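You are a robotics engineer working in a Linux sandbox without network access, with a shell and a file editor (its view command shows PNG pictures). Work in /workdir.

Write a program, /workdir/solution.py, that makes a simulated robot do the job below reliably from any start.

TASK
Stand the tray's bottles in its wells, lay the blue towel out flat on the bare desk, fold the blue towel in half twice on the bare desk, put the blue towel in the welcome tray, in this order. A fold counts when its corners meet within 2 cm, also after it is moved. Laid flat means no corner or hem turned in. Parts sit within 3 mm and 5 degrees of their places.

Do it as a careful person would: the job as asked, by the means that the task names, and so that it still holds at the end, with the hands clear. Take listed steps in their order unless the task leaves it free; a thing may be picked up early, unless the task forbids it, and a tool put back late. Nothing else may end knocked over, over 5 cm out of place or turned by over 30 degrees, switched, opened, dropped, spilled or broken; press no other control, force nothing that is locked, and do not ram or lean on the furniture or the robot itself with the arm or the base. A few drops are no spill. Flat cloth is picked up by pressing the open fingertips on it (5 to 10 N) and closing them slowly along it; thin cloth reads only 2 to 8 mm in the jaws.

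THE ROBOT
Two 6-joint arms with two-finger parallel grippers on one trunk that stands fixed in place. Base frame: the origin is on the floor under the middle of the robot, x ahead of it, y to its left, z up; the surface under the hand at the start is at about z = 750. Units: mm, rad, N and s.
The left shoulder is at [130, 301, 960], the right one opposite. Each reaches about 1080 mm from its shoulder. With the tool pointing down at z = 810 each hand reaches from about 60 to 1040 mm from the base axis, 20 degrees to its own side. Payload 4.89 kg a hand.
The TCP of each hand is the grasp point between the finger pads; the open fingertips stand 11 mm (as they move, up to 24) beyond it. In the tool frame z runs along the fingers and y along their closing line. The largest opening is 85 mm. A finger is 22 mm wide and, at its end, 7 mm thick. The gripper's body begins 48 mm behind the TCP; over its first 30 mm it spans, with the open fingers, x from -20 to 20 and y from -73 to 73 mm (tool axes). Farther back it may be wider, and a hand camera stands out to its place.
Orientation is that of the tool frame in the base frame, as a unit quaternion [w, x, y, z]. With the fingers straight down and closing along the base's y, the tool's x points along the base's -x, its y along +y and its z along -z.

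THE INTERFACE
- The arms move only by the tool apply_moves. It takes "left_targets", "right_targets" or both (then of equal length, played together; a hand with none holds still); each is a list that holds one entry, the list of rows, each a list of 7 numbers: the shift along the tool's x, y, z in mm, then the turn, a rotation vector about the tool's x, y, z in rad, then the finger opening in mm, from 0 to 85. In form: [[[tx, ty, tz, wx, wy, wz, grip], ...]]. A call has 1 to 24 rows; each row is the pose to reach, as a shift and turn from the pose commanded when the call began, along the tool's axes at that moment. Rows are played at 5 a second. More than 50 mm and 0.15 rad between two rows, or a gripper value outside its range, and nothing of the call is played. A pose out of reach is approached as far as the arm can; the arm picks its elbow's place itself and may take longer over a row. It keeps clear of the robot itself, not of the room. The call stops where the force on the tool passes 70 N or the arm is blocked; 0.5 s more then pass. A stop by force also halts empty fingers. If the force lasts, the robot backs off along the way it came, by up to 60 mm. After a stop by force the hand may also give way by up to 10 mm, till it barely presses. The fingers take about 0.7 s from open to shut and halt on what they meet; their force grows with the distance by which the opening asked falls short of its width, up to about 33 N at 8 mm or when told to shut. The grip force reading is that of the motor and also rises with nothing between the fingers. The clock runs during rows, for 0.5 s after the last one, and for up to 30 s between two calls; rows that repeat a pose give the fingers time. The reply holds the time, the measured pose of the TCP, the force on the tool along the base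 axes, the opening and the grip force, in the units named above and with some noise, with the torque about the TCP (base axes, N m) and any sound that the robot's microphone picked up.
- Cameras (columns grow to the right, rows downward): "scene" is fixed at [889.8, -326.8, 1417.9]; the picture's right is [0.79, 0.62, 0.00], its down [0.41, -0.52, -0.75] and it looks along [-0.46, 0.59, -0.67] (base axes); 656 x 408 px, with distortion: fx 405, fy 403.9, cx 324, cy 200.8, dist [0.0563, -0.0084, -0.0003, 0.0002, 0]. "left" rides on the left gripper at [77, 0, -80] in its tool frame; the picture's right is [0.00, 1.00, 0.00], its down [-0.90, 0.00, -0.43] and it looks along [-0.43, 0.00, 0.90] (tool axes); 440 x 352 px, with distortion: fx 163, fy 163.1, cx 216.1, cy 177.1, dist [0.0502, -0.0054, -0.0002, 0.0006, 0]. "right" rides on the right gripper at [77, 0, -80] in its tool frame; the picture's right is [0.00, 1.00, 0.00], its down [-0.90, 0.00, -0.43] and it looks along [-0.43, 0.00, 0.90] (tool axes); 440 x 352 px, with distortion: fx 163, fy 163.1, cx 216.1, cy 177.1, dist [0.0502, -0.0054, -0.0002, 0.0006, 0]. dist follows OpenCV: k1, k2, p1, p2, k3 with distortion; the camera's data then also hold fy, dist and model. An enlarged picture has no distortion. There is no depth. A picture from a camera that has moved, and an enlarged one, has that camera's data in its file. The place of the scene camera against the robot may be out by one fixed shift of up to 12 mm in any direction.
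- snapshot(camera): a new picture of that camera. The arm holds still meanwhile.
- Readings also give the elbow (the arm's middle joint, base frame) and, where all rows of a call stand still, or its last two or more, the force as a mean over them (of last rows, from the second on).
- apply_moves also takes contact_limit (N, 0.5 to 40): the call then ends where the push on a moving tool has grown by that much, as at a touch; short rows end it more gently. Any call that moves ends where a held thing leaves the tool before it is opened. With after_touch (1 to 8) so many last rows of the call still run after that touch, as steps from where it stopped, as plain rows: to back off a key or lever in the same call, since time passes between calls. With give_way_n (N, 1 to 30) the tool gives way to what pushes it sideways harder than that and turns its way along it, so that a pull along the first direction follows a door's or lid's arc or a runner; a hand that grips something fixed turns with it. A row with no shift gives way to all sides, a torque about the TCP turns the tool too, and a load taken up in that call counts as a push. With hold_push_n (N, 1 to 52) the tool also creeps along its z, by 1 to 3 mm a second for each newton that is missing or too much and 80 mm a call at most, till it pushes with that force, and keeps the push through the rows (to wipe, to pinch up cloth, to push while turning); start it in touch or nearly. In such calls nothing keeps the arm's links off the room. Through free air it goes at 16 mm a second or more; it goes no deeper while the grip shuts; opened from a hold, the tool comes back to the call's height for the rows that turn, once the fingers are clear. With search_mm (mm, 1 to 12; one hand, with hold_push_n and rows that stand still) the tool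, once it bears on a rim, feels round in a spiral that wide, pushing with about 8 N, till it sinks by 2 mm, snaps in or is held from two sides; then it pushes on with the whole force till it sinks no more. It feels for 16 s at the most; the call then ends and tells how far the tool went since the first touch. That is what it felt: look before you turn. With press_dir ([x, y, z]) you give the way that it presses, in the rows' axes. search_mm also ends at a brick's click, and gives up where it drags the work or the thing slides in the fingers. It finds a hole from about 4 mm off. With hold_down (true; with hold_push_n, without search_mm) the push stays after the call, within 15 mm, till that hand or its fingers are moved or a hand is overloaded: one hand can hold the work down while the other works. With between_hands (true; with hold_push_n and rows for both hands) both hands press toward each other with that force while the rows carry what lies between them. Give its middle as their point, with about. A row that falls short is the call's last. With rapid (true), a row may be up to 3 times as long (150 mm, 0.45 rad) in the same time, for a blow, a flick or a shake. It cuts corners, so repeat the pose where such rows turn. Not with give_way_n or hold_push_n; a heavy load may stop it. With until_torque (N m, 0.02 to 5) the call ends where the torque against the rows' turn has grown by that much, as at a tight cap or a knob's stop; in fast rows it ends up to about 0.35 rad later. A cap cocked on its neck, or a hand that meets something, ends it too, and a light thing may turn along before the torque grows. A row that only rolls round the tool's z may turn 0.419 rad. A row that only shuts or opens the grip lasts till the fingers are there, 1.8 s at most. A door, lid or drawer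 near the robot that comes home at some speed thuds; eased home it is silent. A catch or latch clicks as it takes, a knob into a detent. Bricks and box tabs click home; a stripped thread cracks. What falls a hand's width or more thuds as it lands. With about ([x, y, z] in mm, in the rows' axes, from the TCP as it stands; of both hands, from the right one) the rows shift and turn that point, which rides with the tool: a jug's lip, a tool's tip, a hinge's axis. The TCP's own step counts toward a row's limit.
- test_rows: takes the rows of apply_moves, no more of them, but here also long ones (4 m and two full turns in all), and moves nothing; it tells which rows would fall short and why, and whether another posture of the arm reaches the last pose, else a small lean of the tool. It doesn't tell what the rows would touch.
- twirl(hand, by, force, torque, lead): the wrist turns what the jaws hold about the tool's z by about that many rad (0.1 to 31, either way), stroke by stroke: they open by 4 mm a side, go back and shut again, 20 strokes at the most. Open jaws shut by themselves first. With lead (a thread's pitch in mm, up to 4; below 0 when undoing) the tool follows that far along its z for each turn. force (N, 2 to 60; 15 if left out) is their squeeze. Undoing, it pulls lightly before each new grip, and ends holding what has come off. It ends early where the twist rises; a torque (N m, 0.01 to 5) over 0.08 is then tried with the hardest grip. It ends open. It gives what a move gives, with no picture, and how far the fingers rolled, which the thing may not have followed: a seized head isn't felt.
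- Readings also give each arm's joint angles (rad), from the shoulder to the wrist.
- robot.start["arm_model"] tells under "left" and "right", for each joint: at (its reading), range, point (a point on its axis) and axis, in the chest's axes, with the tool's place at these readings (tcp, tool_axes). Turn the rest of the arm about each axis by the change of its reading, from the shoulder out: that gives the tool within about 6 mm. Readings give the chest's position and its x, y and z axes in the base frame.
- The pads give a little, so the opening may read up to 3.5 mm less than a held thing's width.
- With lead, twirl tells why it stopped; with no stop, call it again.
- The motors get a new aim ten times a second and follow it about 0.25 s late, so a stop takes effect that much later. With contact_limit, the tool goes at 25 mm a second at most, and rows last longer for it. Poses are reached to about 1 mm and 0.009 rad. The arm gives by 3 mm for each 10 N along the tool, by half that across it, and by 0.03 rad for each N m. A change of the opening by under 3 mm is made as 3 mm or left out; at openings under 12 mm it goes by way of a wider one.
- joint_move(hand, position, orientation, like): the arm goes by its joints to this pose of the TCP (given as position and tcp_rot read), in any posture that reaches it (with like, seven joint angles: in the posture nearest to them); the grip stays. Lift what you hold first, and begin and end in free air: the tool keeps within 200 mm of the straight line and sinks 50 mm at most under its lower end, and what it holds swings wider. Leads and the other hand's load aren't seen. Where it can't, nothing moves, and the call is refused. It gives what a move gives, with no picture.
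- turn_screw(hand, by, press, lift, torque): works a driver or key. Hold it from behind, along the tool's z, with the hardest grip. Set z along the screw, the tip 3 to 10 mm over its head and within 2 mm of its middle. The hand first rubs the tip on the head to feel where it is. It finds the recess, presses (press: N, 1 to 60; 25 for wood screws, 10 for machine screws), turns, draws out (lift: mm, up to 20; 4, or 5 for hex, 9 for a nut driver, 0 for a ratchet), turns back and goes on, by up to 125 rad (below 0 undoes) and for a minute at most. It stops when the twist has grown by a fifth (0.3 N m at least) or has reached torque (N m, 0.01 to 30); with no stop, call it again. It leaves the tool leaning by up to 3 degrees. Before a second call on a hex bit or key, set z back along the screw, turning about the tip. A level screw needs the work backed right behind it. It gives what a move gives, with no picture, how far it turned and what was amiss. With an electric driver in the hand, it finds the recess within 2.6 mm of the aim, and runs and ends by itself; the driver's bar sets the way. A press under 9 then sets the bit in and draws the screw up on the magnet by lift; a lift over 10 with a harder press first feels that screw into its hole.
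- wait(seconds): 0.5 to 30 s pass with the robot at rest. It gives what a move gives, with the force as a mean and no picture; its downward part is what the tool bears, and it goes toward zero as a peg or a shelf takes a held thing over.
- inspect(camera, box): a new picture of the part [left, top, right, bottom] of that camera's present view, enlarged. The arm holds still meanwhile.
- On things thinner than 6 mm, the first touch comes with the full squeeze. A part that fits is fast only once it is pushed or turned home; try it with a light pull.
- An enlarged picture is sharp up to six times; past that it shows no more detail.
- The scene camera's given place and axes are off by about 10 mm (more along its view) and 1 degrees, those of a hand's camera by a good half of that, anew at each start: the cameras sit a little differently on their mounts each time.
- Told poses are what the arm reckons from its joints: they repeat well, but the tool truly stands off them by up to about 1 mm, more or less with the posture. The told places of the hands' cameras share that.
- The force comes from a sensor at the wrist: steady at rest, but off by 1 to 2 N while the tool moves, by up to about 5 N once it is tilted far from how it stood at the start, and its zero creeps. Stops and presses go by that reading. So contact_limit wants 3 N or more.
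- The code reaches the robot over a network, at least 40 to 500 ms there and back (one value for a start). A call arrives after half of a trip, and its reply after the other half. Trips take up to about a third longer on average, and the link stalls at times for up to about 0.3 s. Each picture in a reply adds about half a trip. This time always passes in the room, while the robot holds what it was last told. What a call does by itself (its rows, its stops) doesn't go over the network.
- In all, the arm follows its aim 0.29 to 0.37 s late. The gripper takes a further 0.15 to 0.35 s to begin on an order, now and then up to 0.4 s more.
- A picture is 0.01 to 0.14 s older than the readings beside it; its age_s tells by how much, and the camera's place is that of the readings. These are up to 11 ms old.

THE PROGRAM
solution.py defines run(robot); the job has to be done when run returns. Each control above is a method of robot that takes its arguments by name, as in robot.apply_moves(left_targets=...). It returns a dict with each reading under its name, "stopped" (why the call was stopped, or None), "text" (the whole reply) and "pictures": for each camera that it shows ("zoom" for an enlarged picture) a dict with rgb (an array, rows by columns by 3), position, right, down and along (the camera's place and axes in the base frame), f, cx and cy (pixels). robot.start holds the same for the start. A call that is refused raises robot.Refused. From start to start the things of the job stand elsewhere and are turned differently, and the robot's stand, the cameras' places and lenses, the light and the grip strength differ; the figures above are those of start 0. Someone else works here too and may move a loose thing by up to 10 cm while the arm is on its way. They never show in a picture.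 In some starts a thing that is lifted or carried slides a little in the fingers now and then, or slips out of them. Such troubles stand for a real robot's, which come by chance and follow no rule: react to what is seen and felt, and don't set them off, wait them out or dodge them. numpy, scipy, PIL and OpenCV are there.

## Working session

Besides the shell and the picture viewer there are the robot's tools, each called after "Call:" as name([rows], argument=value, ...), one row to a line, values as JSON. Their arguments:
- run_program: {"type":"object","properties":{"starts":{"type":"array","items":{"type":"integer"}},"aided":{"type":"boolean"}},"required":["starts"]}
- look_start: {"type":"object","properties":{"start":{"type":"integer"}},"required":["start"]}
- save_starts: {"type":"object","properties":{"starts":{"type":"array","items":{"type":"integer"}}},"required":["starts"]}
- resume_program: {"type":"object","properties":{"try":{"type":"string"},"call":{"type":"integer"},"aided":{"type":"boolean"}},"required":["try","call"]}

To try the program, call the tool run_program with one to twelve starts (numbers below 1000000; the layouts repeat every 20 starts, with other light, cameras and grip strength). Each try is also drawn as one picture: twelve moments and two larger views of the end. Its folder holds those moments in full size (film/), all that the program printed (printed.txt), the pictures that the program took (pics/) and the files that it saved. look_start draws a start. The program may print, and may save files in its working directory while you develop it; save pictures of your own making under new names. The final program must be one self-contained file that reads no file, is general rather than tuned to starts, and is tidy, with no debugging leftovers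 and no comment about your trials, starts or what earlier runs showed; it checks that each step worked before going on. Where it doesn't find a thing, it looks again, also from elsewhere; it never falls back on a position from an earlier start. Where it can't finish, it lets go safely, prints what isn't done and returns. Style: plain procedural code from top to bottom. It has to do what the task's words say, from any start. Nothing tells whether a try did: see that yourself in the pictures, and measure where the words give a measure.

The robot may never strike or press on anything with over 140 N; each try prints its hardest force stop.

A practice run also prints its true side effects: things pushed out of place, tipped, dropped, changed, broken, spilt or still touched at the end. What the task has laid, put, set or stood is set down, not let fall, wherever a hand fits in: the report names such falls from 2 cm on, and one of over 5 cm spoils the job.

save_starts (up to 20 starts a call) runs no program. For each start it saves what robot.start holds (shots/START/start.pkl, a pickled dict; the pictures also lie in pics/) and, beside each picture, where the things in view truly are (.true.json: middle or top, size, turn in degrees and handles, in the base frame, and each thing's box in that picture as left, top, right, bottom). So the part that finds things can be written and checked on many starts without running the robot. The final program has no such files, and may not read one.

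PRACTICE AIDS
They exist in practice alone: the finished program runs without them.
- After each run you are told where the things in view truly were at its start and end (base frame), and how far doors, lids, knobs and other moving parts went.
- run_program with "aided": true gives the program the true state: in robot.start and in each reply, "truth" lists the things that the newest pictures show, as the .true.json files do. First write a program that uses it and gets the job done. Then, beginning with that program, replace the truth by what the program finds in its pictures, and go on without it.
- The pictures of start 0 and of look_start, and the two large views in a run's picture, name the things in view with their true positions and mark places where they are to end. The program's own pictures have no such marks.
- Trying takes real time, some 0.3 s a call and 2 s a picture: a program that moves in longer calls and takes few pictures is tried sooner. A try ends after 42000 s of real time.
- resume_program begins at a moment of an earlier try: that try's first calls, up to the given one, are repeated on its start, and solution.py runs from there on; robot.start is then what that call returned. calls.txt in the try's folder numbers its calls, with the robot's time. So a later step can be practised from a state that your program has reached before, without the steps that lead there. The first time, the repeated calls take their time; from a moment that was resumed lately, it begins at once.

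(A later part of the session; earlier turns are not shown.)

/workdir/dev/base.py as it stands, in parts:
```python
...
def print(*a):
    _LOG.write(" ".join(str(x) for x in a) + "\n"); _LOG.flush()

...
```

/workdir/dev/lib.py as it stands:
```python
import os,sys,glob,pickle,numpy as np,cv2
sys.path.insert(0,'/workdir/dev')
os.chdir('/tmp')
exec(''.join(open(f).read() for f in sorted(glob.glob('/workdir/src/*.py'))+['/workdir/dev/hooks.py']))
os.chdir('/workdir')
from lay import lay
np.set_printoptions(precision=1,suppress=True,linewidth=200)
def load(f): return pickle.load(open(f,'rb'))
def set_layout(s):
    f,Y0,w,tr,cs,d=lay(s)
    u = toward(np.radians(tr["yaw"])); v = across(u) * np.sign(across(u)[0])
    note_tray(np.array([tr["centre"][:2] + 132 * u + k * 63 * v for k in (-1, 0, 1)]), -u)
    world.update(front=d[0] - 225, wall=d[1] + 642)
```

```bash
cd /workdir; for s in 155 157 158 146; do echo "## $s"; sed -n '/=== lay/,$p' runs/091_start$s/log.txt | grep "survey\|spread\|drag\|draw out\|trouble\|SETBACK\|STOP\|===" | cut -c1-140; done
```

```text
## 155
137 === lay_out_flat 83
143 survey 36 open 0.31 top 824 [[216,193,753],[279,84,754],[216,22,757],[113,240,753]]
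143 spread False 45 [[199,57],[126,254]] stalls 0
206 survey 105 open 0.89 top 778 [[15,384,753],[75,4,771],[243,56,759],[296,416,753]]
206 spread True 769 [[279,52],[272,400]] stalls 0
272 survey 110 open 0.95 top 780 [[302,403,758],[267,6,753],[57,52,753],[10,424,753]]
272 spread True 935 [[35,411],[57,39]] stalls 0
331 survey 99 open 0.85 top 776 [[315,398,757],[263,3,753],[86,37,753],[39,426,753]]
331 spread True 922 [[70,418],[57,42]] stalls 1
384 survey 95 open 0.82 top 778 [[300,404,757],[252,8,753],[82,39,753],[25,414,753]]
384 spread True 925 [[65,418],[55,50]] stalls 2
435 survey 91 open 0.78 top 769 [[66,394,753],[121,1,753],[274,28,760],[256,410,762]]
435 spread True 932 [[92,381],[145,16]] stalls 3
493 survey 113 open 0.98 top 771 [[19,422,753],[43,31,753],[313,26,753],[316,424,753]]
493 spread False 864 [[45,409],[84,48]] stalls 4
573 survey 93 open 0.8 top 767 [[272,438,764],[228,54,760],[100,2,753],[47,391,758]]
573 spread False 196 [[289,49],[67,375]] stalls 5
635 survey 68 open 0.59 top 783 [[73,328,753],[369,93,753],[138,124,753],[329,446,772]]
635 draw out
672 survey 54 open 0.46 top 780 [[70,206,756],[249,81,753],[115,125,753],[155,468,774]]
672 spread False 176 [[230,61],[160,450]] stalls 0
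736 survey 66 open 0.57 top 777 [[72,343,754],[278,62,753],[164,139,753],[319,485,771]]
736 spread False 456 [[102,340],[204,148]] stalls 0
801 survey 63 open 0.55 top 787 [[279,508,765],[120,166,764],[282,120,759],[100,313,753]]
801 drag [[102,313],[140,55]]
830 survey 47 open 0.41 top 788 [[-22,202,765],[135,85,753],[291,102,759],[131,1,753]]
830 drag [[242,206],[141,296]]
849 survey 39 open 0.34 top 798 [[-31,184,763],[108,185,753],[324,301,758],[164,117,754]]
851 survey 38 open 0.34 top 798 [[-31,184,763],[108,185,753],[324,301,758],[164,117,754]]
851 drag [[163,118],[140,55]]
875 survey 43 open 0.38 top 801 [[-49,161,752],[119,121,753],[306,299,788],[166,14,755]]
877 survey 43 open 0.38 top 801 [[-49,161,752],[119,121,753],[306,299,788],[166,14,755]]
877 spread False -7 [[153,38],[297,292]] stalls 2
937 survey 49 open 0.43 top 782 [[55,-2,779],[189,160,753],[286,421,755],[300,33,753]]
937 spread False -3 [[278,37],[287,393]] stalls 3
994 survey 51 open 0.45 top 782 [[62,4,771],[210,166,753],[285,429,753],[322,44,754]]
994 drag [[315,25],[110,286]]
1023 survey 42 open 0.37 top 800 [[6,87,762],[191,178,780],[291,416,753],[109,346,774]]
1023 spread False 200 [[27,106],[115,326]] stalls 4
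1079 survey 96 open 0.85 top 761 [[323,22,753],[-23,21,689],[-6,314,688],[323,313,761]]
1079 drag [[324,22],[110,336]]
1103 SETBACK the towel does not lie flat l[102,350,840]o=59.9 r[6,-836,1065]o=85.1
1106 === lay_out_flat 507
1106 SETBACK the towel does not lie flat l[102,348,930]o=50.0 r[6,-836,1065]o=50.4
## 157
216 === lay_out_flat 120
223 survey 34 open 0.29 top 822 [[184,134,753],[255,24,753],[181,-34,755],[75,173,753]]
223 spread False 80 [[182,-7],[92,183]] stalls 0
294 survey 54 open 0.45 top 812 [[57,233,753],[228,42,754],[252,15,763],[249,358,767]]
294 drag [[280,11],[140,55]]
325 survey 55 open 0.48 top 796 [[57,233,753],[232,-3,755],[145,27,753],[250,362,760]]
325 spread False 76 [[84,229],[153,49]] stalls 0
399 survey 61 open 0.53 top 787 [[271,479,767],[109,141,756],[289,27,767],[77,301,753]]
399 drag [[77,301],[140,55]]
428 survey 51 open 0.45 top 795 [[-24,214,766],[129,75,753],[377,88,758],[116,-14,757]]
428 spread False 10 [[209,180],[122,10]] stalls 0
501 survey 44 open 0.39 top 786 [[80,187,765],[111,192,752],[52,311,760],[319,54,770]]
501 drag [[323,49],[140,55]]
524 survey 45 open 0.39 top 788 [[51,198,767],[84,212,753],[78,332,759],[190,-10,764]]
524 spread False 143 [[103,323],[178,44]] stalls 1
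592 survey 63 open 0.55 top 781 [[338,145,753],[89,343,763],[303,367,757],[299,-12,769]]
592 drag [[50,344],[140,55]]
619 survey 46 open 0.41 top 786 [[329,163,753],[151,5,753],[174,281,775],[338,-5,769]]
619 drag [[316,220],[129,293]]
646 survey 45 open 0.39 top 785 [[179,333,753],[202,43,753],[50,284,773],[304,320,759]]
646 spread False 126 [[159,44],[127,311]] stalls 2
702 survey 37 open 0.31 top 796 [[238,350,759],[317,48,753],[156,277,773],[132,344,763]]
702 drag [[281,15],[140,55]]
726 survey 35 open 0.3 top 797 [[262,317,760],[160,20,758],[149,280,781],[160,349,763]]
726 spread False 105 [[184,333],[141,38]] stalls 3
793 survey 58 open 0.51 top 776 [[200,338,753],[322,35,754],[70,184,754],[286,497,776]]
793 drag [[324,41],[140,55]]
816 survey 50 open 0.43 top 787 [[201,312,753],[128,18,753],[66,170,754],[313,445,776]]
816 drag [[67,170],[136,314]]
845 survey 53 open 0.46 top 793 [[201,312,753],[85,83,755],[102,364,753],[312,445,776]]
845 spread False 137 [[105,102],[125,344]] stalls 4
908 survey 94 open 0.84 top 769 [[-21,42,683],[315,23,758],[333,311,756],[-13,334,719]]
908 drag [[314,22],[110,345]]
935 survey 55 open 0.52 top 777 [[-36,71,681],[88,396,758],[344,298,758],[-14,330,715]]
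935 drag [[-4,84],[140,55]]
956 survey 62 open 0.54 top 791 [[80,-41,754],[42,279,758],[315,342,759],[-18,136,750]]
956 spread False 150 [[64,265],[139,30]] stalls 0
985 STOP stopped in row 5 (right hand): the held thing left the tool; the commanded pose is now the measured one l[65,265,900]o=5.3 r[142,20
985 trouble stopped in row 5 (right hand): the held thing left the tool; the commanded pose is now the measured one l[65,265,900]o=5.3 r[142
1004 survey 50 open 0.44 top 814 [[310,106,754],[237,290,814],[287,356,753],[35,60,753]]
1004 spread False 467 [[163,236],[63,61]] stalls 0
1070 survey 47 open 0.41 top 792 [[98,199,753],[232,300,753],[69,363,753],[295,49,753]]
1070 drag [[309,58],[140,55]]
1095 survey 48 open 0.42 top 787 [[54,227,753],[225,241,753],[110,375,753],[128,-4,753]]
1095 spread False 94 [[78,217],[144,26]] stalls 1
1144 SETBACK the towel does not lie flat l[285,256,839]o=40.5 r[275,29,832]o=40.5
1148 === lay_out_flat 531
1148 SETBACK the towel does not lie flat l[285,256,930]o=50.4 r[269,21,930]o=50.4
## 158
132 === lay_out_flat 81
139 survey 33 open 0.28 top 821 [[198,214,753],[266,102,753],[201,51,754],[86,250,753]]
139 spread False 53 [[202,82],[104,264]] stalls 0
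208 survey 100 open 0.85 top 776 [[18,379,753],[102,-9,753],[254,42,759],[309,417,753]]
208 spread True 951 [[46,368],[123,13]] stalls 0
264 survey 111 open 0.94 top 773 [[53,420,753],[21,30,754],[316,24,753],[315,406,753]]
264 spread True 924 [[77,403],[46,43]] stalls 0
330 survey 102 open 0.87 top 774 [[50,416,753],[27,29,753],[316,42,753],[284,421,753]]
330 spread True 927 [[47,401],[67,40]] stalls 1
386 survey 97 open 0.82 top 781 [[63,418,766],[35,46,753],[301,33,753],[286,414,753]]
386 spread True 913 [[76,411],[78,35]] stalls 2
436 survey 88 open 0.75 top 769 [[227,424,759],[257,35,766],[68,41,753],[92,421,769]]
436 spread False 824 [[132,408],[94,54]] stalls 3
494 survey 111 open 0.94 top 775 [[64,445,753],[43,46,757],[338,33,753],[251,375,771]]
494 spread True 912 [[88,428],[68,61]] stalls 4
551 survey 112 open 0.96 top 770 [[22,421,753],[44,30,753],[315,28,753],[316,409,753]]
551 spread False 678 [[290,40],[270,401]] stalls 5
605 survey 112 open 0.95 top 772 [[47,435,753],[32,37,758],[326,32,753],[279,409,753]]
605 draw out
642 survey 58 open 0.49 top 786 [[129,153,753],[90,193,770],[151,462,785],[270,119,754]]
642 spread True 1142 [[247,102],[159,436]] stalls 0
704 survey 91 open 0.78 top 782 [[228,-8,753],[300,383,757],[56,441,782],[132,81,766]]
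704 spread False 868 [[88,419],[66,44]] stalls 0
755 survey 75 open 0.64 top 785 [[150,-3,753],[92,392,753],[245,438,780],[323,68,755]]
755 spread True 913 [[119,382],[171,17]] stalls 1
812 survey 111 open 0.96 top 780 [[59,31,753],[20,419,753],[315,427,753],[310,42,770]]
812 spread True 922 [[46,408],[81,40]] stalls 0
867 survey 102 open 0.87 top 777 [[60,31,753],[57,424,753],[315,407,753],[279,25,771]]
867 spread True 921 [[74,418],[57,48]] stalls 1
916 survey 96 open 0.83 top 780 [[61,26,766],[69,417,753],[301,405,753],[266,23,770]]
916 spread True 918 [[70,410],[70,32]] stalls 2
966 survey 85 open 0.73 top 776 [[300,37,761],[296,423,759],[77,414,754],[108,32,753]]
966 spread False 817 [[104,403],[152,47]] stalls 3
1023 survey 97 open 0.83 top 773 [[62,8,753],[42,405,753],[266,415,759],[255,34,759]]
1023 spread True 913 [[68,394],[85,28]] stalls 4
1078 survey 113 open 0.96 top 791 [[20,29,753],[21,417,753],[318,421,753],[280,47,791]]
1078 spread True 737 [[269,47],[293,410]] stalls 5
1121 SETBACK the towel does not lie flat l[299,415,839]o=40.0 r[298,38,838]o=40.0
1124 === lay_out_flat 502
1124 SETBACK the towel does not lie flat l[300,415,930]o=49.9 r[298,38,930]o=49.9
## 146
182 === lay_out_flat 100
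190 survey 34 open 0.29 top 824 [[232,235,753],[303,125,753],[239,70,758],[123,272,754]]
190 drag [[239,71],[140,55]]
214 survey 44 open 0.37 top 824 [[235,221,753],[215,17,755],[115,19,753],[122,274,754]]
214 spread False 121 [[139,290],[121,47]] stalls 0
277 survey 113 open 0.96 top 763 [[9,374,753],[79,-12,753],[355,26,754],[299,409,753]]
277 spread True 962 [[36,365],[101,7]] stalls 0
339 survey 115 open 0.98 top 770 [[20,420,753],[44,28,753],[316,22,753],[314,420,753]]
339 spread True 927 [[46,409],[69,47]] stalls 1
401 survey 106 open 0.89 top 782 [[33,420,753],[42,31,753],[284,6,754],[310,402,753]]
401 spread True 927 [[63,415],[50,34]] stalls 2
467 survey 112 open 0.96 top 783 [[337,436,753],[281,56,760],[68,22,755],[45,419,755]]
467 spread True 960 [[70,408],[92,39]] stalls 3
533 survey 111 open 0.94 top 779 [[314,425,753],[235,51,760],[23,32,753],[19,419,755]]
533 spread False 871 [[45,409],[71,44]] stalls 4
596 survey 99 open 0.84 top 768 [[33,408,756],[59,10,756],[239,31,760],[255,419,762]]
596 spread True 749 [[262,34],[264,412]] stalls 5
660 survey 97 open 0.83 top 773 [[67,452,756],[28,56,756],[252,38,759],[267,430,767]]
660 draw out
697 survey 48 open 0.41 top 785 [[137,121,753],[99,182,767],[129,455,761],[206,161,753]]
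697 spread False 244 [[115,78],[152,445]] stalls 0
756 survey 73 open 0.63 top 775 [[274,-30,754],[336,164,755],[297,442,767],[47,147,753]]
756 drag [[47,147],[140,55]]
786 survey 66 open 0.56 top 783 [[260,-32,754],[336,165,756],[190,401,769],[117,34,753]]
786 spread False 164 [[201,385],[141,48]] stalls 0
851 survey 112 open 0.96 top 782 [[46,5,753],[26,401,753],[322,412,755],[252,40,761]]
851 spread True 971 [[53,389],[70,22]] stalls 0
911 survey 117 open 1.0 top 759 [[24,36,753],[19,424,753],[314,434,756],[319,35,753]]
911 === first_fold 406
913 survey 117 open 1.0 top 759 [[24,36,753],[19,424,753],[314,434,756],[319,35,753]]
962 === second_fold 431
972 survey 60 open 0.51 top 776 [[201,25,753],[199,421,753],[204,423,762],[208,24,757]] PAIRS 10
994 === even_out_on_desk 443
996 survey 30 open 0.27 top 789 [[203,399,775],[200,417,753],[206,419,759],[207,417,769]] SPREAD 29
1026 survey 29 open 0.26 top 785 [[202,411,773],[203,415,753],[208,417,759],[209,415,769]] SPREAD 20
1042 === stand_bottles 465
1051 === put_in_tray 468
1058 survey 29 open 0.26 top 784 [[210,412,772],[201,415,753],[206,417,759],[210,415,767]] SPREAD 21
1083 === stand_bottles 483
1092 === even_out_in_tray 486
1100 survey 31 open 0.27 top 791 [[202,-50,777],[185,-21,759],[191,-20,765],[197,-37,773]] SPREAD 38
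1119 survey 30 open 0.27 top 791 [[190,-32,777],[185,-20,759],[184,-12,764],[187,-22,773]] SPREAD 25
1137 survey 29 open 0.26 top 789 [[180,-19,778],[184,-20,759],[184,-12,764],[182,-16,773]] SPREAD 19
1157 survey 29 open 0.26 top 789 [[182,-18,779],[185,-21,759],[184,-12,761],[182,-15,774]] SPREAD 20
```

```bash
cd /workdir && cat runs/091_start153/log.txt | cut -c1-200; ls runs/091_start153/*.pkl | sed 's/.*\///' | tr '\n' ' '
```

```text
0 === look_around 0
49 calibrate 10 [-1.2, -1.0, -0.3, -1.7, -3.3, 6.0, 0.5, 0.8, -0.5, 3.0, 3.4, -8.0, -0.5] 1.9
59 === stand_bottles 30
66 tray [129,-298] loose [[114,-208],[112,-62],[156,-135]] empty 3 wellerr [1.4 1.7] | z798 t0 w238 | z798 t0 w167 | z798 t0 w94
78 grip l[80,413,1080]o=85.2 r[117,-208,800]o=29.6
80 STOP stopped in row 8 (right hand): the held thing left the tool; the commanded pose is now the measured one l[80,413,1080]o=85.2 r[190,-240,854]o=0.0
80 trouble stopped in row 8 (right hand): the held thing left the tool; the commanded pose is now the measured one
87 tray [129,-298] loose [[112,-63],[131,-217],[156,-135]] empty 3 wellerr [1.2 1.6] | z798 t0 w238 | z798 t0 w167 | z798 t0 w85
99 grip l[80,413,1080]o=85.2 r[132,-215,799]o=29.6
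102 well seen [array([-0.5, -1. ])] l[80,413,1080]o=85.2 r[192,-242,853]o=29.6
102 held 48.0 held [-4.  0. -1.] tilt 1
110 seat l[80,413,1080]o=85.2 r[192,-298,820]o=29.6 held [-4.  0. -0.] tilt 2
118 seat l[80,413,1080]o=85.2 r[194,-299,802]o=29.6 held [-3. -1. -1.] tilt 1
126 tray [128,-298] loose [[155,-134]] empty 2 wellerr [0.8 0.7] | z798 t0 w238 | z798 t0 w167 | z798 t0 w1
131 tray [128,-297] loose [[156,-135]] empty 2 wellerr [1.  0.5] | z798 t0 w238 | z798 t0 w167 | z798 t0 w1
136 tray [128,-297] loose [[153,-133]] empty 2 wellerr [0.9 1.2] | z798 t0 w238 | z798 t0 w167 | z798 t0 w1
148 grip l[80,414,1080]o=85.2 r[156,-134,800]o=30.0
150 well seen [array([-1.1, -0.6])] l[80,414,1080]o=85.2 r[128,-241,854]o=30.0
150 held 51.0 held [-5.  0. -2.] tilt 0
159 seat l[80,414,1080]o=85.2 r[128,-298,821]o=30.0 held [-4.  0. -1.] tilt 1
166 seat l[80,414,1080]o=85.2 r[131,-298,804]o=30.0 held [-4.  0. -1.] tilt 1
175 tray [126,-300] loose  empty 1 wellerr [ 0.8 -0.7] | z798 t0 w238 | z798 t0 w0 | z798 t0 w0
180 tray [127,-299] loose  empty 1 wellerr [ 0.9 -0.6] | z798 t0 w238 | z798 t0 w0 | z798 t0 w0
185 tray [127,-298] loose  empty 1 wellerr [1.3 0. ] | z798 t0 w238 | z798 t0 w0 | z798 t0 w0
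189 tray [126,-297] loose  empty 1 wellerr [0.6 0.2] | z798 t0 w238 | z798 t0 w0 | z798 t0 w0
189 SETBACK a bottle or the tray was not found l[80,414,1080]o=85.2 r[181,-179,1113]o=85.2
193 === stand_bottles 107
195 tray [127,-299] loose [[110,-61]] empty 1 wellerr [ 1.  -0.7] | z798 t0 w238 | z798 t0 w0 | z798 t0 w0
207 grip l[80,413,1080]o=50.4 r[112,-64,799]o=30.0
211 well seen [array([-1.3, -0.5])] l[80,413,1080]o=50.4 r[64,-242,854]o=30.0
211 held 53.0 held [-6.  0. -0.] tilt 0
232 tray [127,-299] loose [[130,-159]] empty 1 wellerr [ 1.  -0.5] | z798 t0 w139 | z798 t0 w0 | z798 t0 w0
244 grip l[79,413,1080]o=85.2 r[130,-161,800]o=30.0
247 well seen [array([-1.3, -0.4])] l[79,413,1080]o=85.2 r[63,-242,853]o=30.0
247 held 52.0 held [-5.  0. -1.] tilt 1
259 STOP stopped in row 9 (right hand): the held thing left the tool; the commanded pose is now the measured one l[80,412,1079]o=85.2 r[130,-159,840]o=0.0
266 tray [127,-299] loose  empty 1 wellerr [ 1.  -0.5] | z771 t90 w266 | z798 t0 w0 | z798 t0 w0
271 tray [127,-299] loose  empty 1 wellerr [ 1.  -0.5] | z771 t90 w266 | z798 t0 w0 | z798 t0 w0
276 tray [127,-298] loose  empty 1 wellerr [ 0.9 -0. ] | z771 t90 w266 | z798 t0 w0 | z798 t0 w0
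280 tray [126,-297] loose  empty 1 wellerr [0.5 0.5] | z771 t90 w266 | z798 t0 w0 | z798 t0 w0
280 SETBACK a bottle or the tray was not found l[80,413,1079]o=85.2 r[181,-180,1112]o=85.2
003_r.pkl 005_r.pkl 007_r.pkl 009_r.pkl 011_r.pkl 013_r.pkl 016_l.pkl 018_l.pkl 020_l.pkl 022_l.pkl 024_l.pkl 027_r.pkl 030_l.pkl 033_r.pkl 035_r.pkl 037_r.pkl 045_r.pkl 047_r.pkl 049_r.pkl 053_r.pkl 065_r.pkl 067_r.pkl 069_r.pkl 071_r.pkl 073_r.pkl 075_r.pkl 077_r.pkl 081_r.pkl 093_r.pkl 095_r.pkl 097_r.pkl 099_r.pkl 101_r.pkl 103_r.pkl 105_r.pkl 109_r.pkl 111_r.pkl 113_r.pkl 117_r.pkl 120_l.pkl 128_r.pkl 130_r.pkl 132_r.pkl 136_r.pkl 139_l.pkl 147_r.pkl 149_r.pkl 151_r.pkl 153_r.pkl 155_r.pkl 157_r.pkl 159_r.pkl 
```

```bash
cd /workdir && cat > dev/surveys.py <<'EOF'
# list the survey pickles of a run (lay-flat phase)
import sys,glob,pickle
d=glob.glob('/workdir/runs/'+sys.argv[1])[0]
fs=sorted(glob.glob(d+'/*_[lr].pkl'),key=lambda f:int(f.split('/')[-1].split('_')[0]))
out=[]
for f in fs:
    pic,tr,hd,w=pickle.load(open(f,'rb'))
    h='left' if f.endswith('l.pkl') else 'right'
    if 'front' in w and abs(pic['f']/pic['rgb'].shape[1]*270-163)<9 and hd[h]['p'][2]>1055 and h=='left': out.append(f)
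print(' '.join(out[int(sys.argv[2]):int(sys.argv[3])]))
EOF
python3 dev/sv.py view/a.png 4 $(python3 dev/surveys.py 091_start158 1 17) && echo ok
```

```text
ok
```

View /workdir/view/a.png

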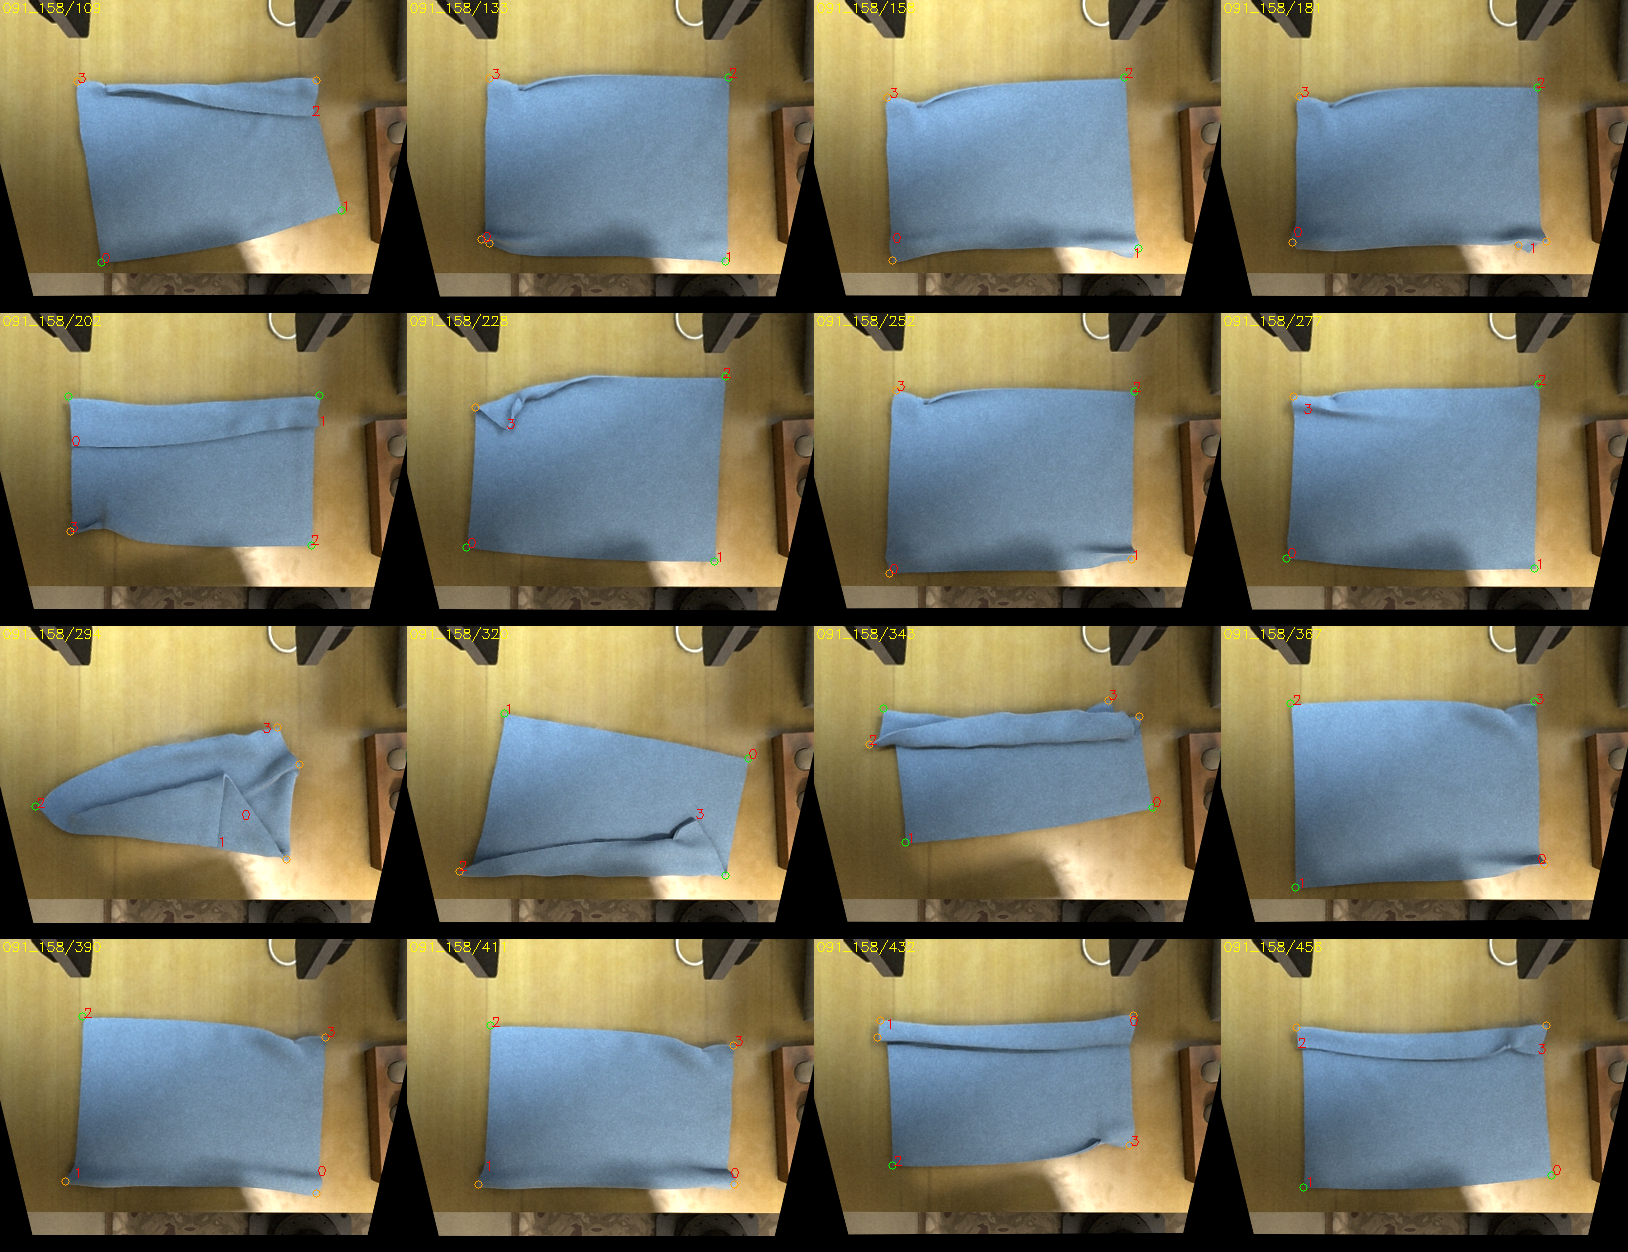

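```bash
cd /workdir && for d in runs/091_start*; do echo "## $d"; sed -n '/=== lay/,$p' $d/log.txt | awk '/ spread | drag |=== first/{printf "\n%s %s %s: ", $1,$2,$3} / squeeze /{printf "%s%d:%s/%s ", substr($3,1,1),$4,$5,$6} / pinch /{printf "| "} / taut /{printf " TAUT %s %s", $3, $4}' | head -5 | cut -c1-330; done; python3 dev/sv.py view/a.png 4 $(python3 dev/surveys.py 091_start155 1 9) $(python3 dev/surveys.py 091_start146 1 9) && echo ok
```

```text
## runs/091_start141

153 spread False: l9:9.4/9.3 l6:5.8/10.7 l3:5.0/12.0 | r9:7.2/2.4 r6:4.3/0.9 r3:2.5/22.5 | r0:2.2/32.8  TAUT 230 l[90,362,1090]o=4.7
224 === first_fold: l9:7.9/2.4 l6:4.7/15.3 | r9:7.6/1.0 r6:6.1/4.3 r3:4.7/12.9 | | 
## runs/091_start143

161 spread False: l9:6.3/16.9 | r9:9.2/0.5 r6:5.7/0.1 r3:5.2/0.5 r0:2.3/32.7 |  TAUT 223 l[90,383,1090]o=6.1
227 spread True: l9:9.7/3.6 l6:6.1/8.4 l3:5.7/11.9 l0:4.4/32.8 | r9:9.7/2.0 r6:5.2/6.1 r3:4.8/8.5 r0:4.0/32.5 |  TAUT 367 l[90,410,1090]o=4.0
288 === first_fold: l9:8.0/3.1 l6:6.1/2.6 l3:4.8/9.7 l0:4.0/32.8 | r9:8.4/1.4 r6:4.8/13.1 | | 
## runs/091_start146

190 drag [[239,71],[140,55]]: l9:9.2/5.6 l6:7.9/7.9 l3:6.8/13.6 | 
214 spread False: l9:12.0/10.4 l6:5.5/12.1 | r9:7.9/3.6 r6:5.2/14.1 |  TAUT 251 l[90,345,1090]o=5.5
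277 spread True: l9:8.8/1.5 l6:5.5/9.4 l3:5.5/10.2 l0:4.3/28.8 | r9:9.2/2.1 r6:6.0/5.4 r3:5.2/8.3 r0:4.3/29.0 |  TAUT 369 l[90,411,1090]o=4.3
339 spread True: l9:9.2/2.8 l6:6.8/5.6 l3:5.2/9.1 l0:4.3/28.9 | r9:6.8/10.7 r6:7.2/6.9 r3:6.5/15.1 |  TAUT 370 l[90,412,1090]o=4.3
## runs/091_start147

166 spread False: l9:11.2/10.3 l6:9.9/14.0 | r9:13.2/15.7 |  TAUT 218 l[90,332,1089]o=9.2r6:6.9/0.7 r3:3.3/25.4 
230 spread True: l9:9.6/0.6 l6:6.3/1.6 l3:5.3/7.8 l0:4.3/25.8 | r9:9.2/1.9 r6:5.3/7.8 r3:5.3/7.7 r0:4.0/25.9 |  TAUT 369 l[89,411,1090]o=4.0
295 === first_fold: l9:8.2/2.1 l6:5.0/11.1 l3:5.3/8.5 l0:4.3/25.6 | r9:9.6/1.2 r6:5.3/5.6 r3:5.3/6.8 r0:4.0/25.7 | | 
## runs/091_start150

165 spread False: l9:8.9/6.4 l6:7.7/8.3 l3:6.5/13.4 | r9:7.9/2.9 r6:6.0/2.5 r3:4.8/8.1 r0:4.1/28.2 |  TAUT 221 l[90,375,1090]o=5.3
236 spread True: l9:8.9/2.6 l6:6.5/3.5 l3:5.3/9.8 l0:4.3/27.6 | r9:7.9/1.6 r6:5.5/3.3 r3:4.8/8.8 r0:4.1/27.8 |  TAUT 369 l[90,411,1089]o=4.1
299 === first_fold: l9:8.9/1.5 l6:6.0/2.4 l3:5.3/7.9 l0:4.1/27.7 | r9:9.1/2.1 r6:5.5/9.4 r3:5.5/9.1 r0:4.3/28.3 | | 
## runs/091_start153
## runs/091_start155

143 spread False: l9:11.2/11.8 l6:6.8/6.1 l3:5.2/12.0 | r9:5.2/4.5 r6:6.5/0.6 r3:4.3/8.0 r0:3.2/43.9 |  TAUT 209 l[90,354,1090]o=4.9
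206 spread True: l9:5.9/5.9 l6:5.9/5.8 l3:5.2/9.5 l0:4.0/43.9 | r9:10.4/6.2 r6:7.9/12.7 |  TAUT 349 l[90,420,1089]o=4.0r3:5.9/12.8 
272 spread True: l9:9.2/2.0 l6:5.2/10.0 l3:5.2/10.1 l0:5.2/10.0 | r9:10.8/10.4 r6:7.9/11.1 r3:6.8/16.9 |  TAUT 372 l[90,413,1090]o=4.9
331 spread True: l9:9.5/2.1 l6:5.6/5.6 l3:4.9/10.4 l0:4.0/43.6 | r9:11.2/9.5 r6:9.5/20.3 |  TAUT 375 l[90,416,1090]o=4.0
## runs/091_start156

231 spread False: l9:9.7/4.2 l6:8.0/15.5 | r9:10.4/4.2 r6:8.4/16.8 |  TAUT 213 l[90,342,1090]o=7.2
293 drag [[54,246],[140,55]]: l9:6.8/3.8 l6:6.8/3.8 l3:4.4/8.4 l0:3.6/35.0 | 
325 spread False: l9:9.1/10.1 l6:8.4/14.6 | r9:8.4/2.5 r6:4.8/13.1 |  TAUT 231 l[90,314,1090]o=8.0
385 spread False: l9:7.6/3.0 l6:5.1/2.0 l3:4.0/9.4 l0:4.0/9.6 | r9:8.7/3.7 r6:5.1/12.9 |  TAUT 260 l[91,305,1089]o=3.2
## runs/091_start157

223 spread False: l9:9.2/7.8 l6:7.7/10.5 l3:6.8/16.9 | r9:8.8/6.3 r6:7.3/7.9 r3:5.3/10.9 r0:4.4/28.0 |  TAUT 210 l[91,349,1090]o=5.9
294 drag [[280,11],[140,55]]: l9:7.3/1.3 l6:5.3/0.1 l3:12.3/0.1 l0:3.3/7.0 | 
325 spread False: l9:6.8/5.0 l6:6.8/4.2 l3:4.8/9.7 l0:4.0/27.8 | r9:9.2/7.7 r6:8.4/10.9 r3:7.3/18.2 |  TAUT 198 l[89,472,1090]o=3.5
399 drag [[77,301],[140,55]]: l9:6.8/4.5 l6:6.8/4.9 l3:5.5/12.2 | 
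## runs/091_start158

139 spread False: l9:8.3/10.5 l6:8.3/11.1 l3:8.3/10.9 l0:8.3/10.6 | r9:8.0/1.1 r6:5.6/13.7 |  TAUT 206 l[90,371,1091]o=6.4
208 spread True: l9:8.3/3.2 l6:5.1/10.0 l3:5.1/10.0 l0:4.0/25.1 | r9:8.3/2.7 r6:5.1/10.5 r3:5.1/10.8 r0:4.5/24.7 |  TAUT 364 l[90,406,1090]o=4.0
264 spread True: l9:9.9/5.0 l6:8.0/11.1 l3:8.0/11.2 l0:8.0/11.7 | r9:8.0/2.3 r6:6.4/2.7 r3:5.1/8.5 r0:4.5/24.7 |  TAUT 360 l[90,402,1089]o=8.0
330 spread True: l9:9.1/7.8 l6:8.3/10.0 l3:6.7/23.5 | r9:8.8/3.5 r6:6.4/2.0 r3:5.1/9.3 r0:4.5/25.4 |  TAUT 362 l[90,403,1090]o=6.4
## runs/091_start177

148 spread False: l9:10.4/14.2 | r9:9.2/4.8 r6:6.0/7.8 r3:5.2/9.9 r0:4.0/31.0 | l6:8.4/10.6  TAUT 215 l[90,361,1091]o=8.0
216 drag [[253,20],[140,55]]: l9:8.8/5.2 l6:6.0/13.7 | 
239 spread False: l9:8.0/6.1 l6:6.0/3.0 l3:4.8/8.6 l0:4.0/31.6 | r9:8.0/4.2 r6:4.8/14.5 |  TAUT 272 l[90,403,1090]o=3.6
304 === first_fold: l9:8.8/1.9 l6:5.2/10.8 l3:5.2/10.8 l0:4.4/30.7 | r9:8.0/0.6 r6:5.6/1.7 r3:4.8/8.7 r0:4.0/30.9 | | 
## runs/091_start178

167 spread False: l9:11.2/5.4 l6:9.2/9.8 l3:6.8/13.0 | r9:11.7/10.8 r6:10.8/15.9 | r3:7.3/13.0  TAUT 210 l[90,373,1090]o=4.8
235 spread False: l9:9.2/1.5 l6:6.8/1.3 l3:5.3/7.6 l0:4.0/31.6 | r9:12.8/11.5 r6:11.2/18.2 |  TAUT 324 l[90,405,1091]o=4.0
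300 spread True: l9:9.2/1.5 l6:6.4/0.6 l3:4.8/8.1 l0:4.0/31.6 | r9:8.8/1.6 r6:5.3/10.9 r3:5.3/9.5 r0:4.4/31.8 |  TAUT 367 l[90,409,1090]o=4.0
368 === first_fold: l9:6.4/4.6 l6:6.4/4.9 l3:5.3/8.2 l0:4.0/32.1 | r9:8.8/2.5 r6:6.4/1.4 r3:5.3/8.0 r0:4.0/32.0 | | 
ok
```

View /workdir/view/a.png

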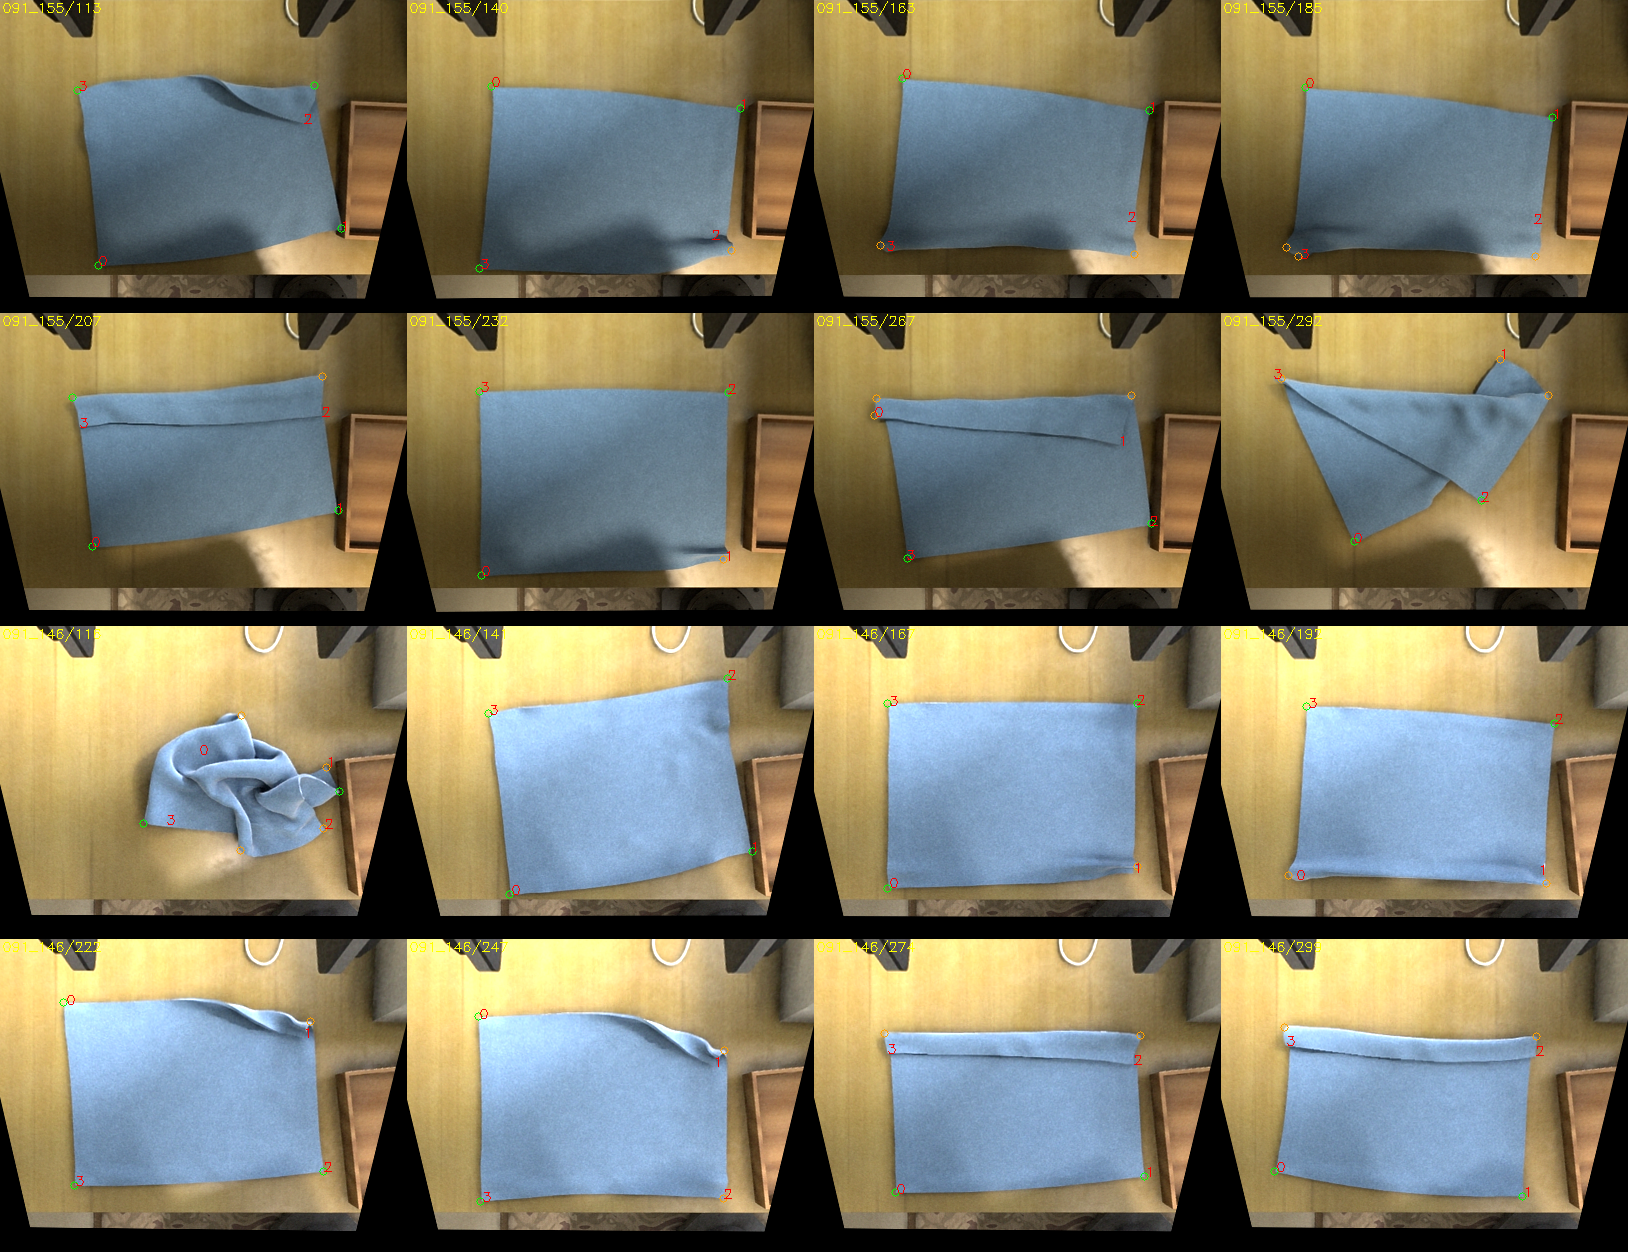

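```bash
cd /workdir && python3 dev/sv.py view/a.png 4 $(python3 dev/surveys.py 091_start157 1 21) && echo ok; sed -n '/=== lay/,/=== second/p' runs/091_start156/log.txt | grep "survey\|spread\|drag\|draw out\|trouble\|SETBACK\|STOP\|===\|flat?" | cut -c1-140
```

```text
ok
223 === lay_out_flat 120
231 survey 33 open 0.28 top 821 [[214,247,753],[282,136,754],[217,84,753],[104,286,753]]
231 flat? [223. 111. 226. 114.] 45 0.284
231 spread False 34 [[215,110],[122,298]] stalls 0
238 flat? [223. 111. 226. 114.] 45 0.284
293 survey 61 open 0.51 top 798 [[54,247,753],[213,7,753],[264,9,777],[279,293,775]]
293 flat? [305. 126. 322. 222.] 73 0.518
293 drag [[54,246],[140,55]]
298 flat? [305. 126. 322. 222.] 73 0.518
325 survey 43 open 0.35 top 798 [[113,33,773],[216,3,753],[265,14,782],[183,236,775]]
325 flat? [198. 231. 273. 114.] 49 0.363
325 spread False 52 [[202,263],[130,43]] stalls 0
331 flat? [198. 231. 273. 114.] 49 0.363
385 survey 81 open 0.69 top 783 [[275,31,770],[-14,186,753],[117,439,753],[203,300,761]]
385 flat? [346. 271. 261. 285.] 21 0.687
385 spread False 400 [[129,414],[25,187]] stalls 0
393 flat? [346. 271. 261. 285.] 21 0.687
452 survey 96 open 0.81 top 769 [[61,-2,759],[352,36,753],[327,322,757],[104,280,753]]
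452 flat? [339. 287. 305. 307.] 8 0.815
452 drag [[351,35],[110,337]]
456 flat? [339. 287. 305. 307.] 8 0.815
482 survey 58 open 0.48 top 797 [[55,26,797],[78,381,759],[341,314,757],[105,279,753]]
482 flat? [428. 276. 337.  73.] 27 0.489
482 spread False 297 [[35,26],[90,358]] stalls 0
488 flat? [428. 276. 337.  73.] 27 0.489
544 survey 107 open 0.91 top 792 [[315,33,783],[323,408,762],[29,414,753],[60,19,753]]
544 flat? [396. 263. 388. 298.] 20 0.906
544 spread True 965 [[52,399],[84,35]] stalls 0
551 flat? [396. 263. 388. 298.] 20 0.906
606 survey 114 open 0.98 top 762 [[315,28,753],[314,425,762],[23,422,753],[21,37,753]]
606 flat? [399. 293. 384. 295.] 6 0.97
606 === first_fold 271
608 survey 114 open 0.98 top 762 [[315,28,753],[314,425,762],[23,422,753],[21,37,753]]
608 flat? [399. 292. 384. 294.] 6 0.969
608 SETBACK the towel no longer lies flat l[231,220,1070]o=84.7 r[-89,-772,1062]o=84.7
612 === lay_out_flat 275
614 survey 114 open 0.98 top 762 [[315,28,753],[314,425,762],[23,422,753],[21,37,753]]
614 flat? [399. 292. 385. 295.] 6 0.971
614 === first_fold 277
616 survey 114 open 0.98 top 762 [[315,28,753],[314,425,762],[23,422,753],[21,37,753]]
616 flat? [399. 293. 384. 294.] 6 0.971
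622 flat? [399. 293. 384. 294.] 6 0.971
658 === second_fold 296
```

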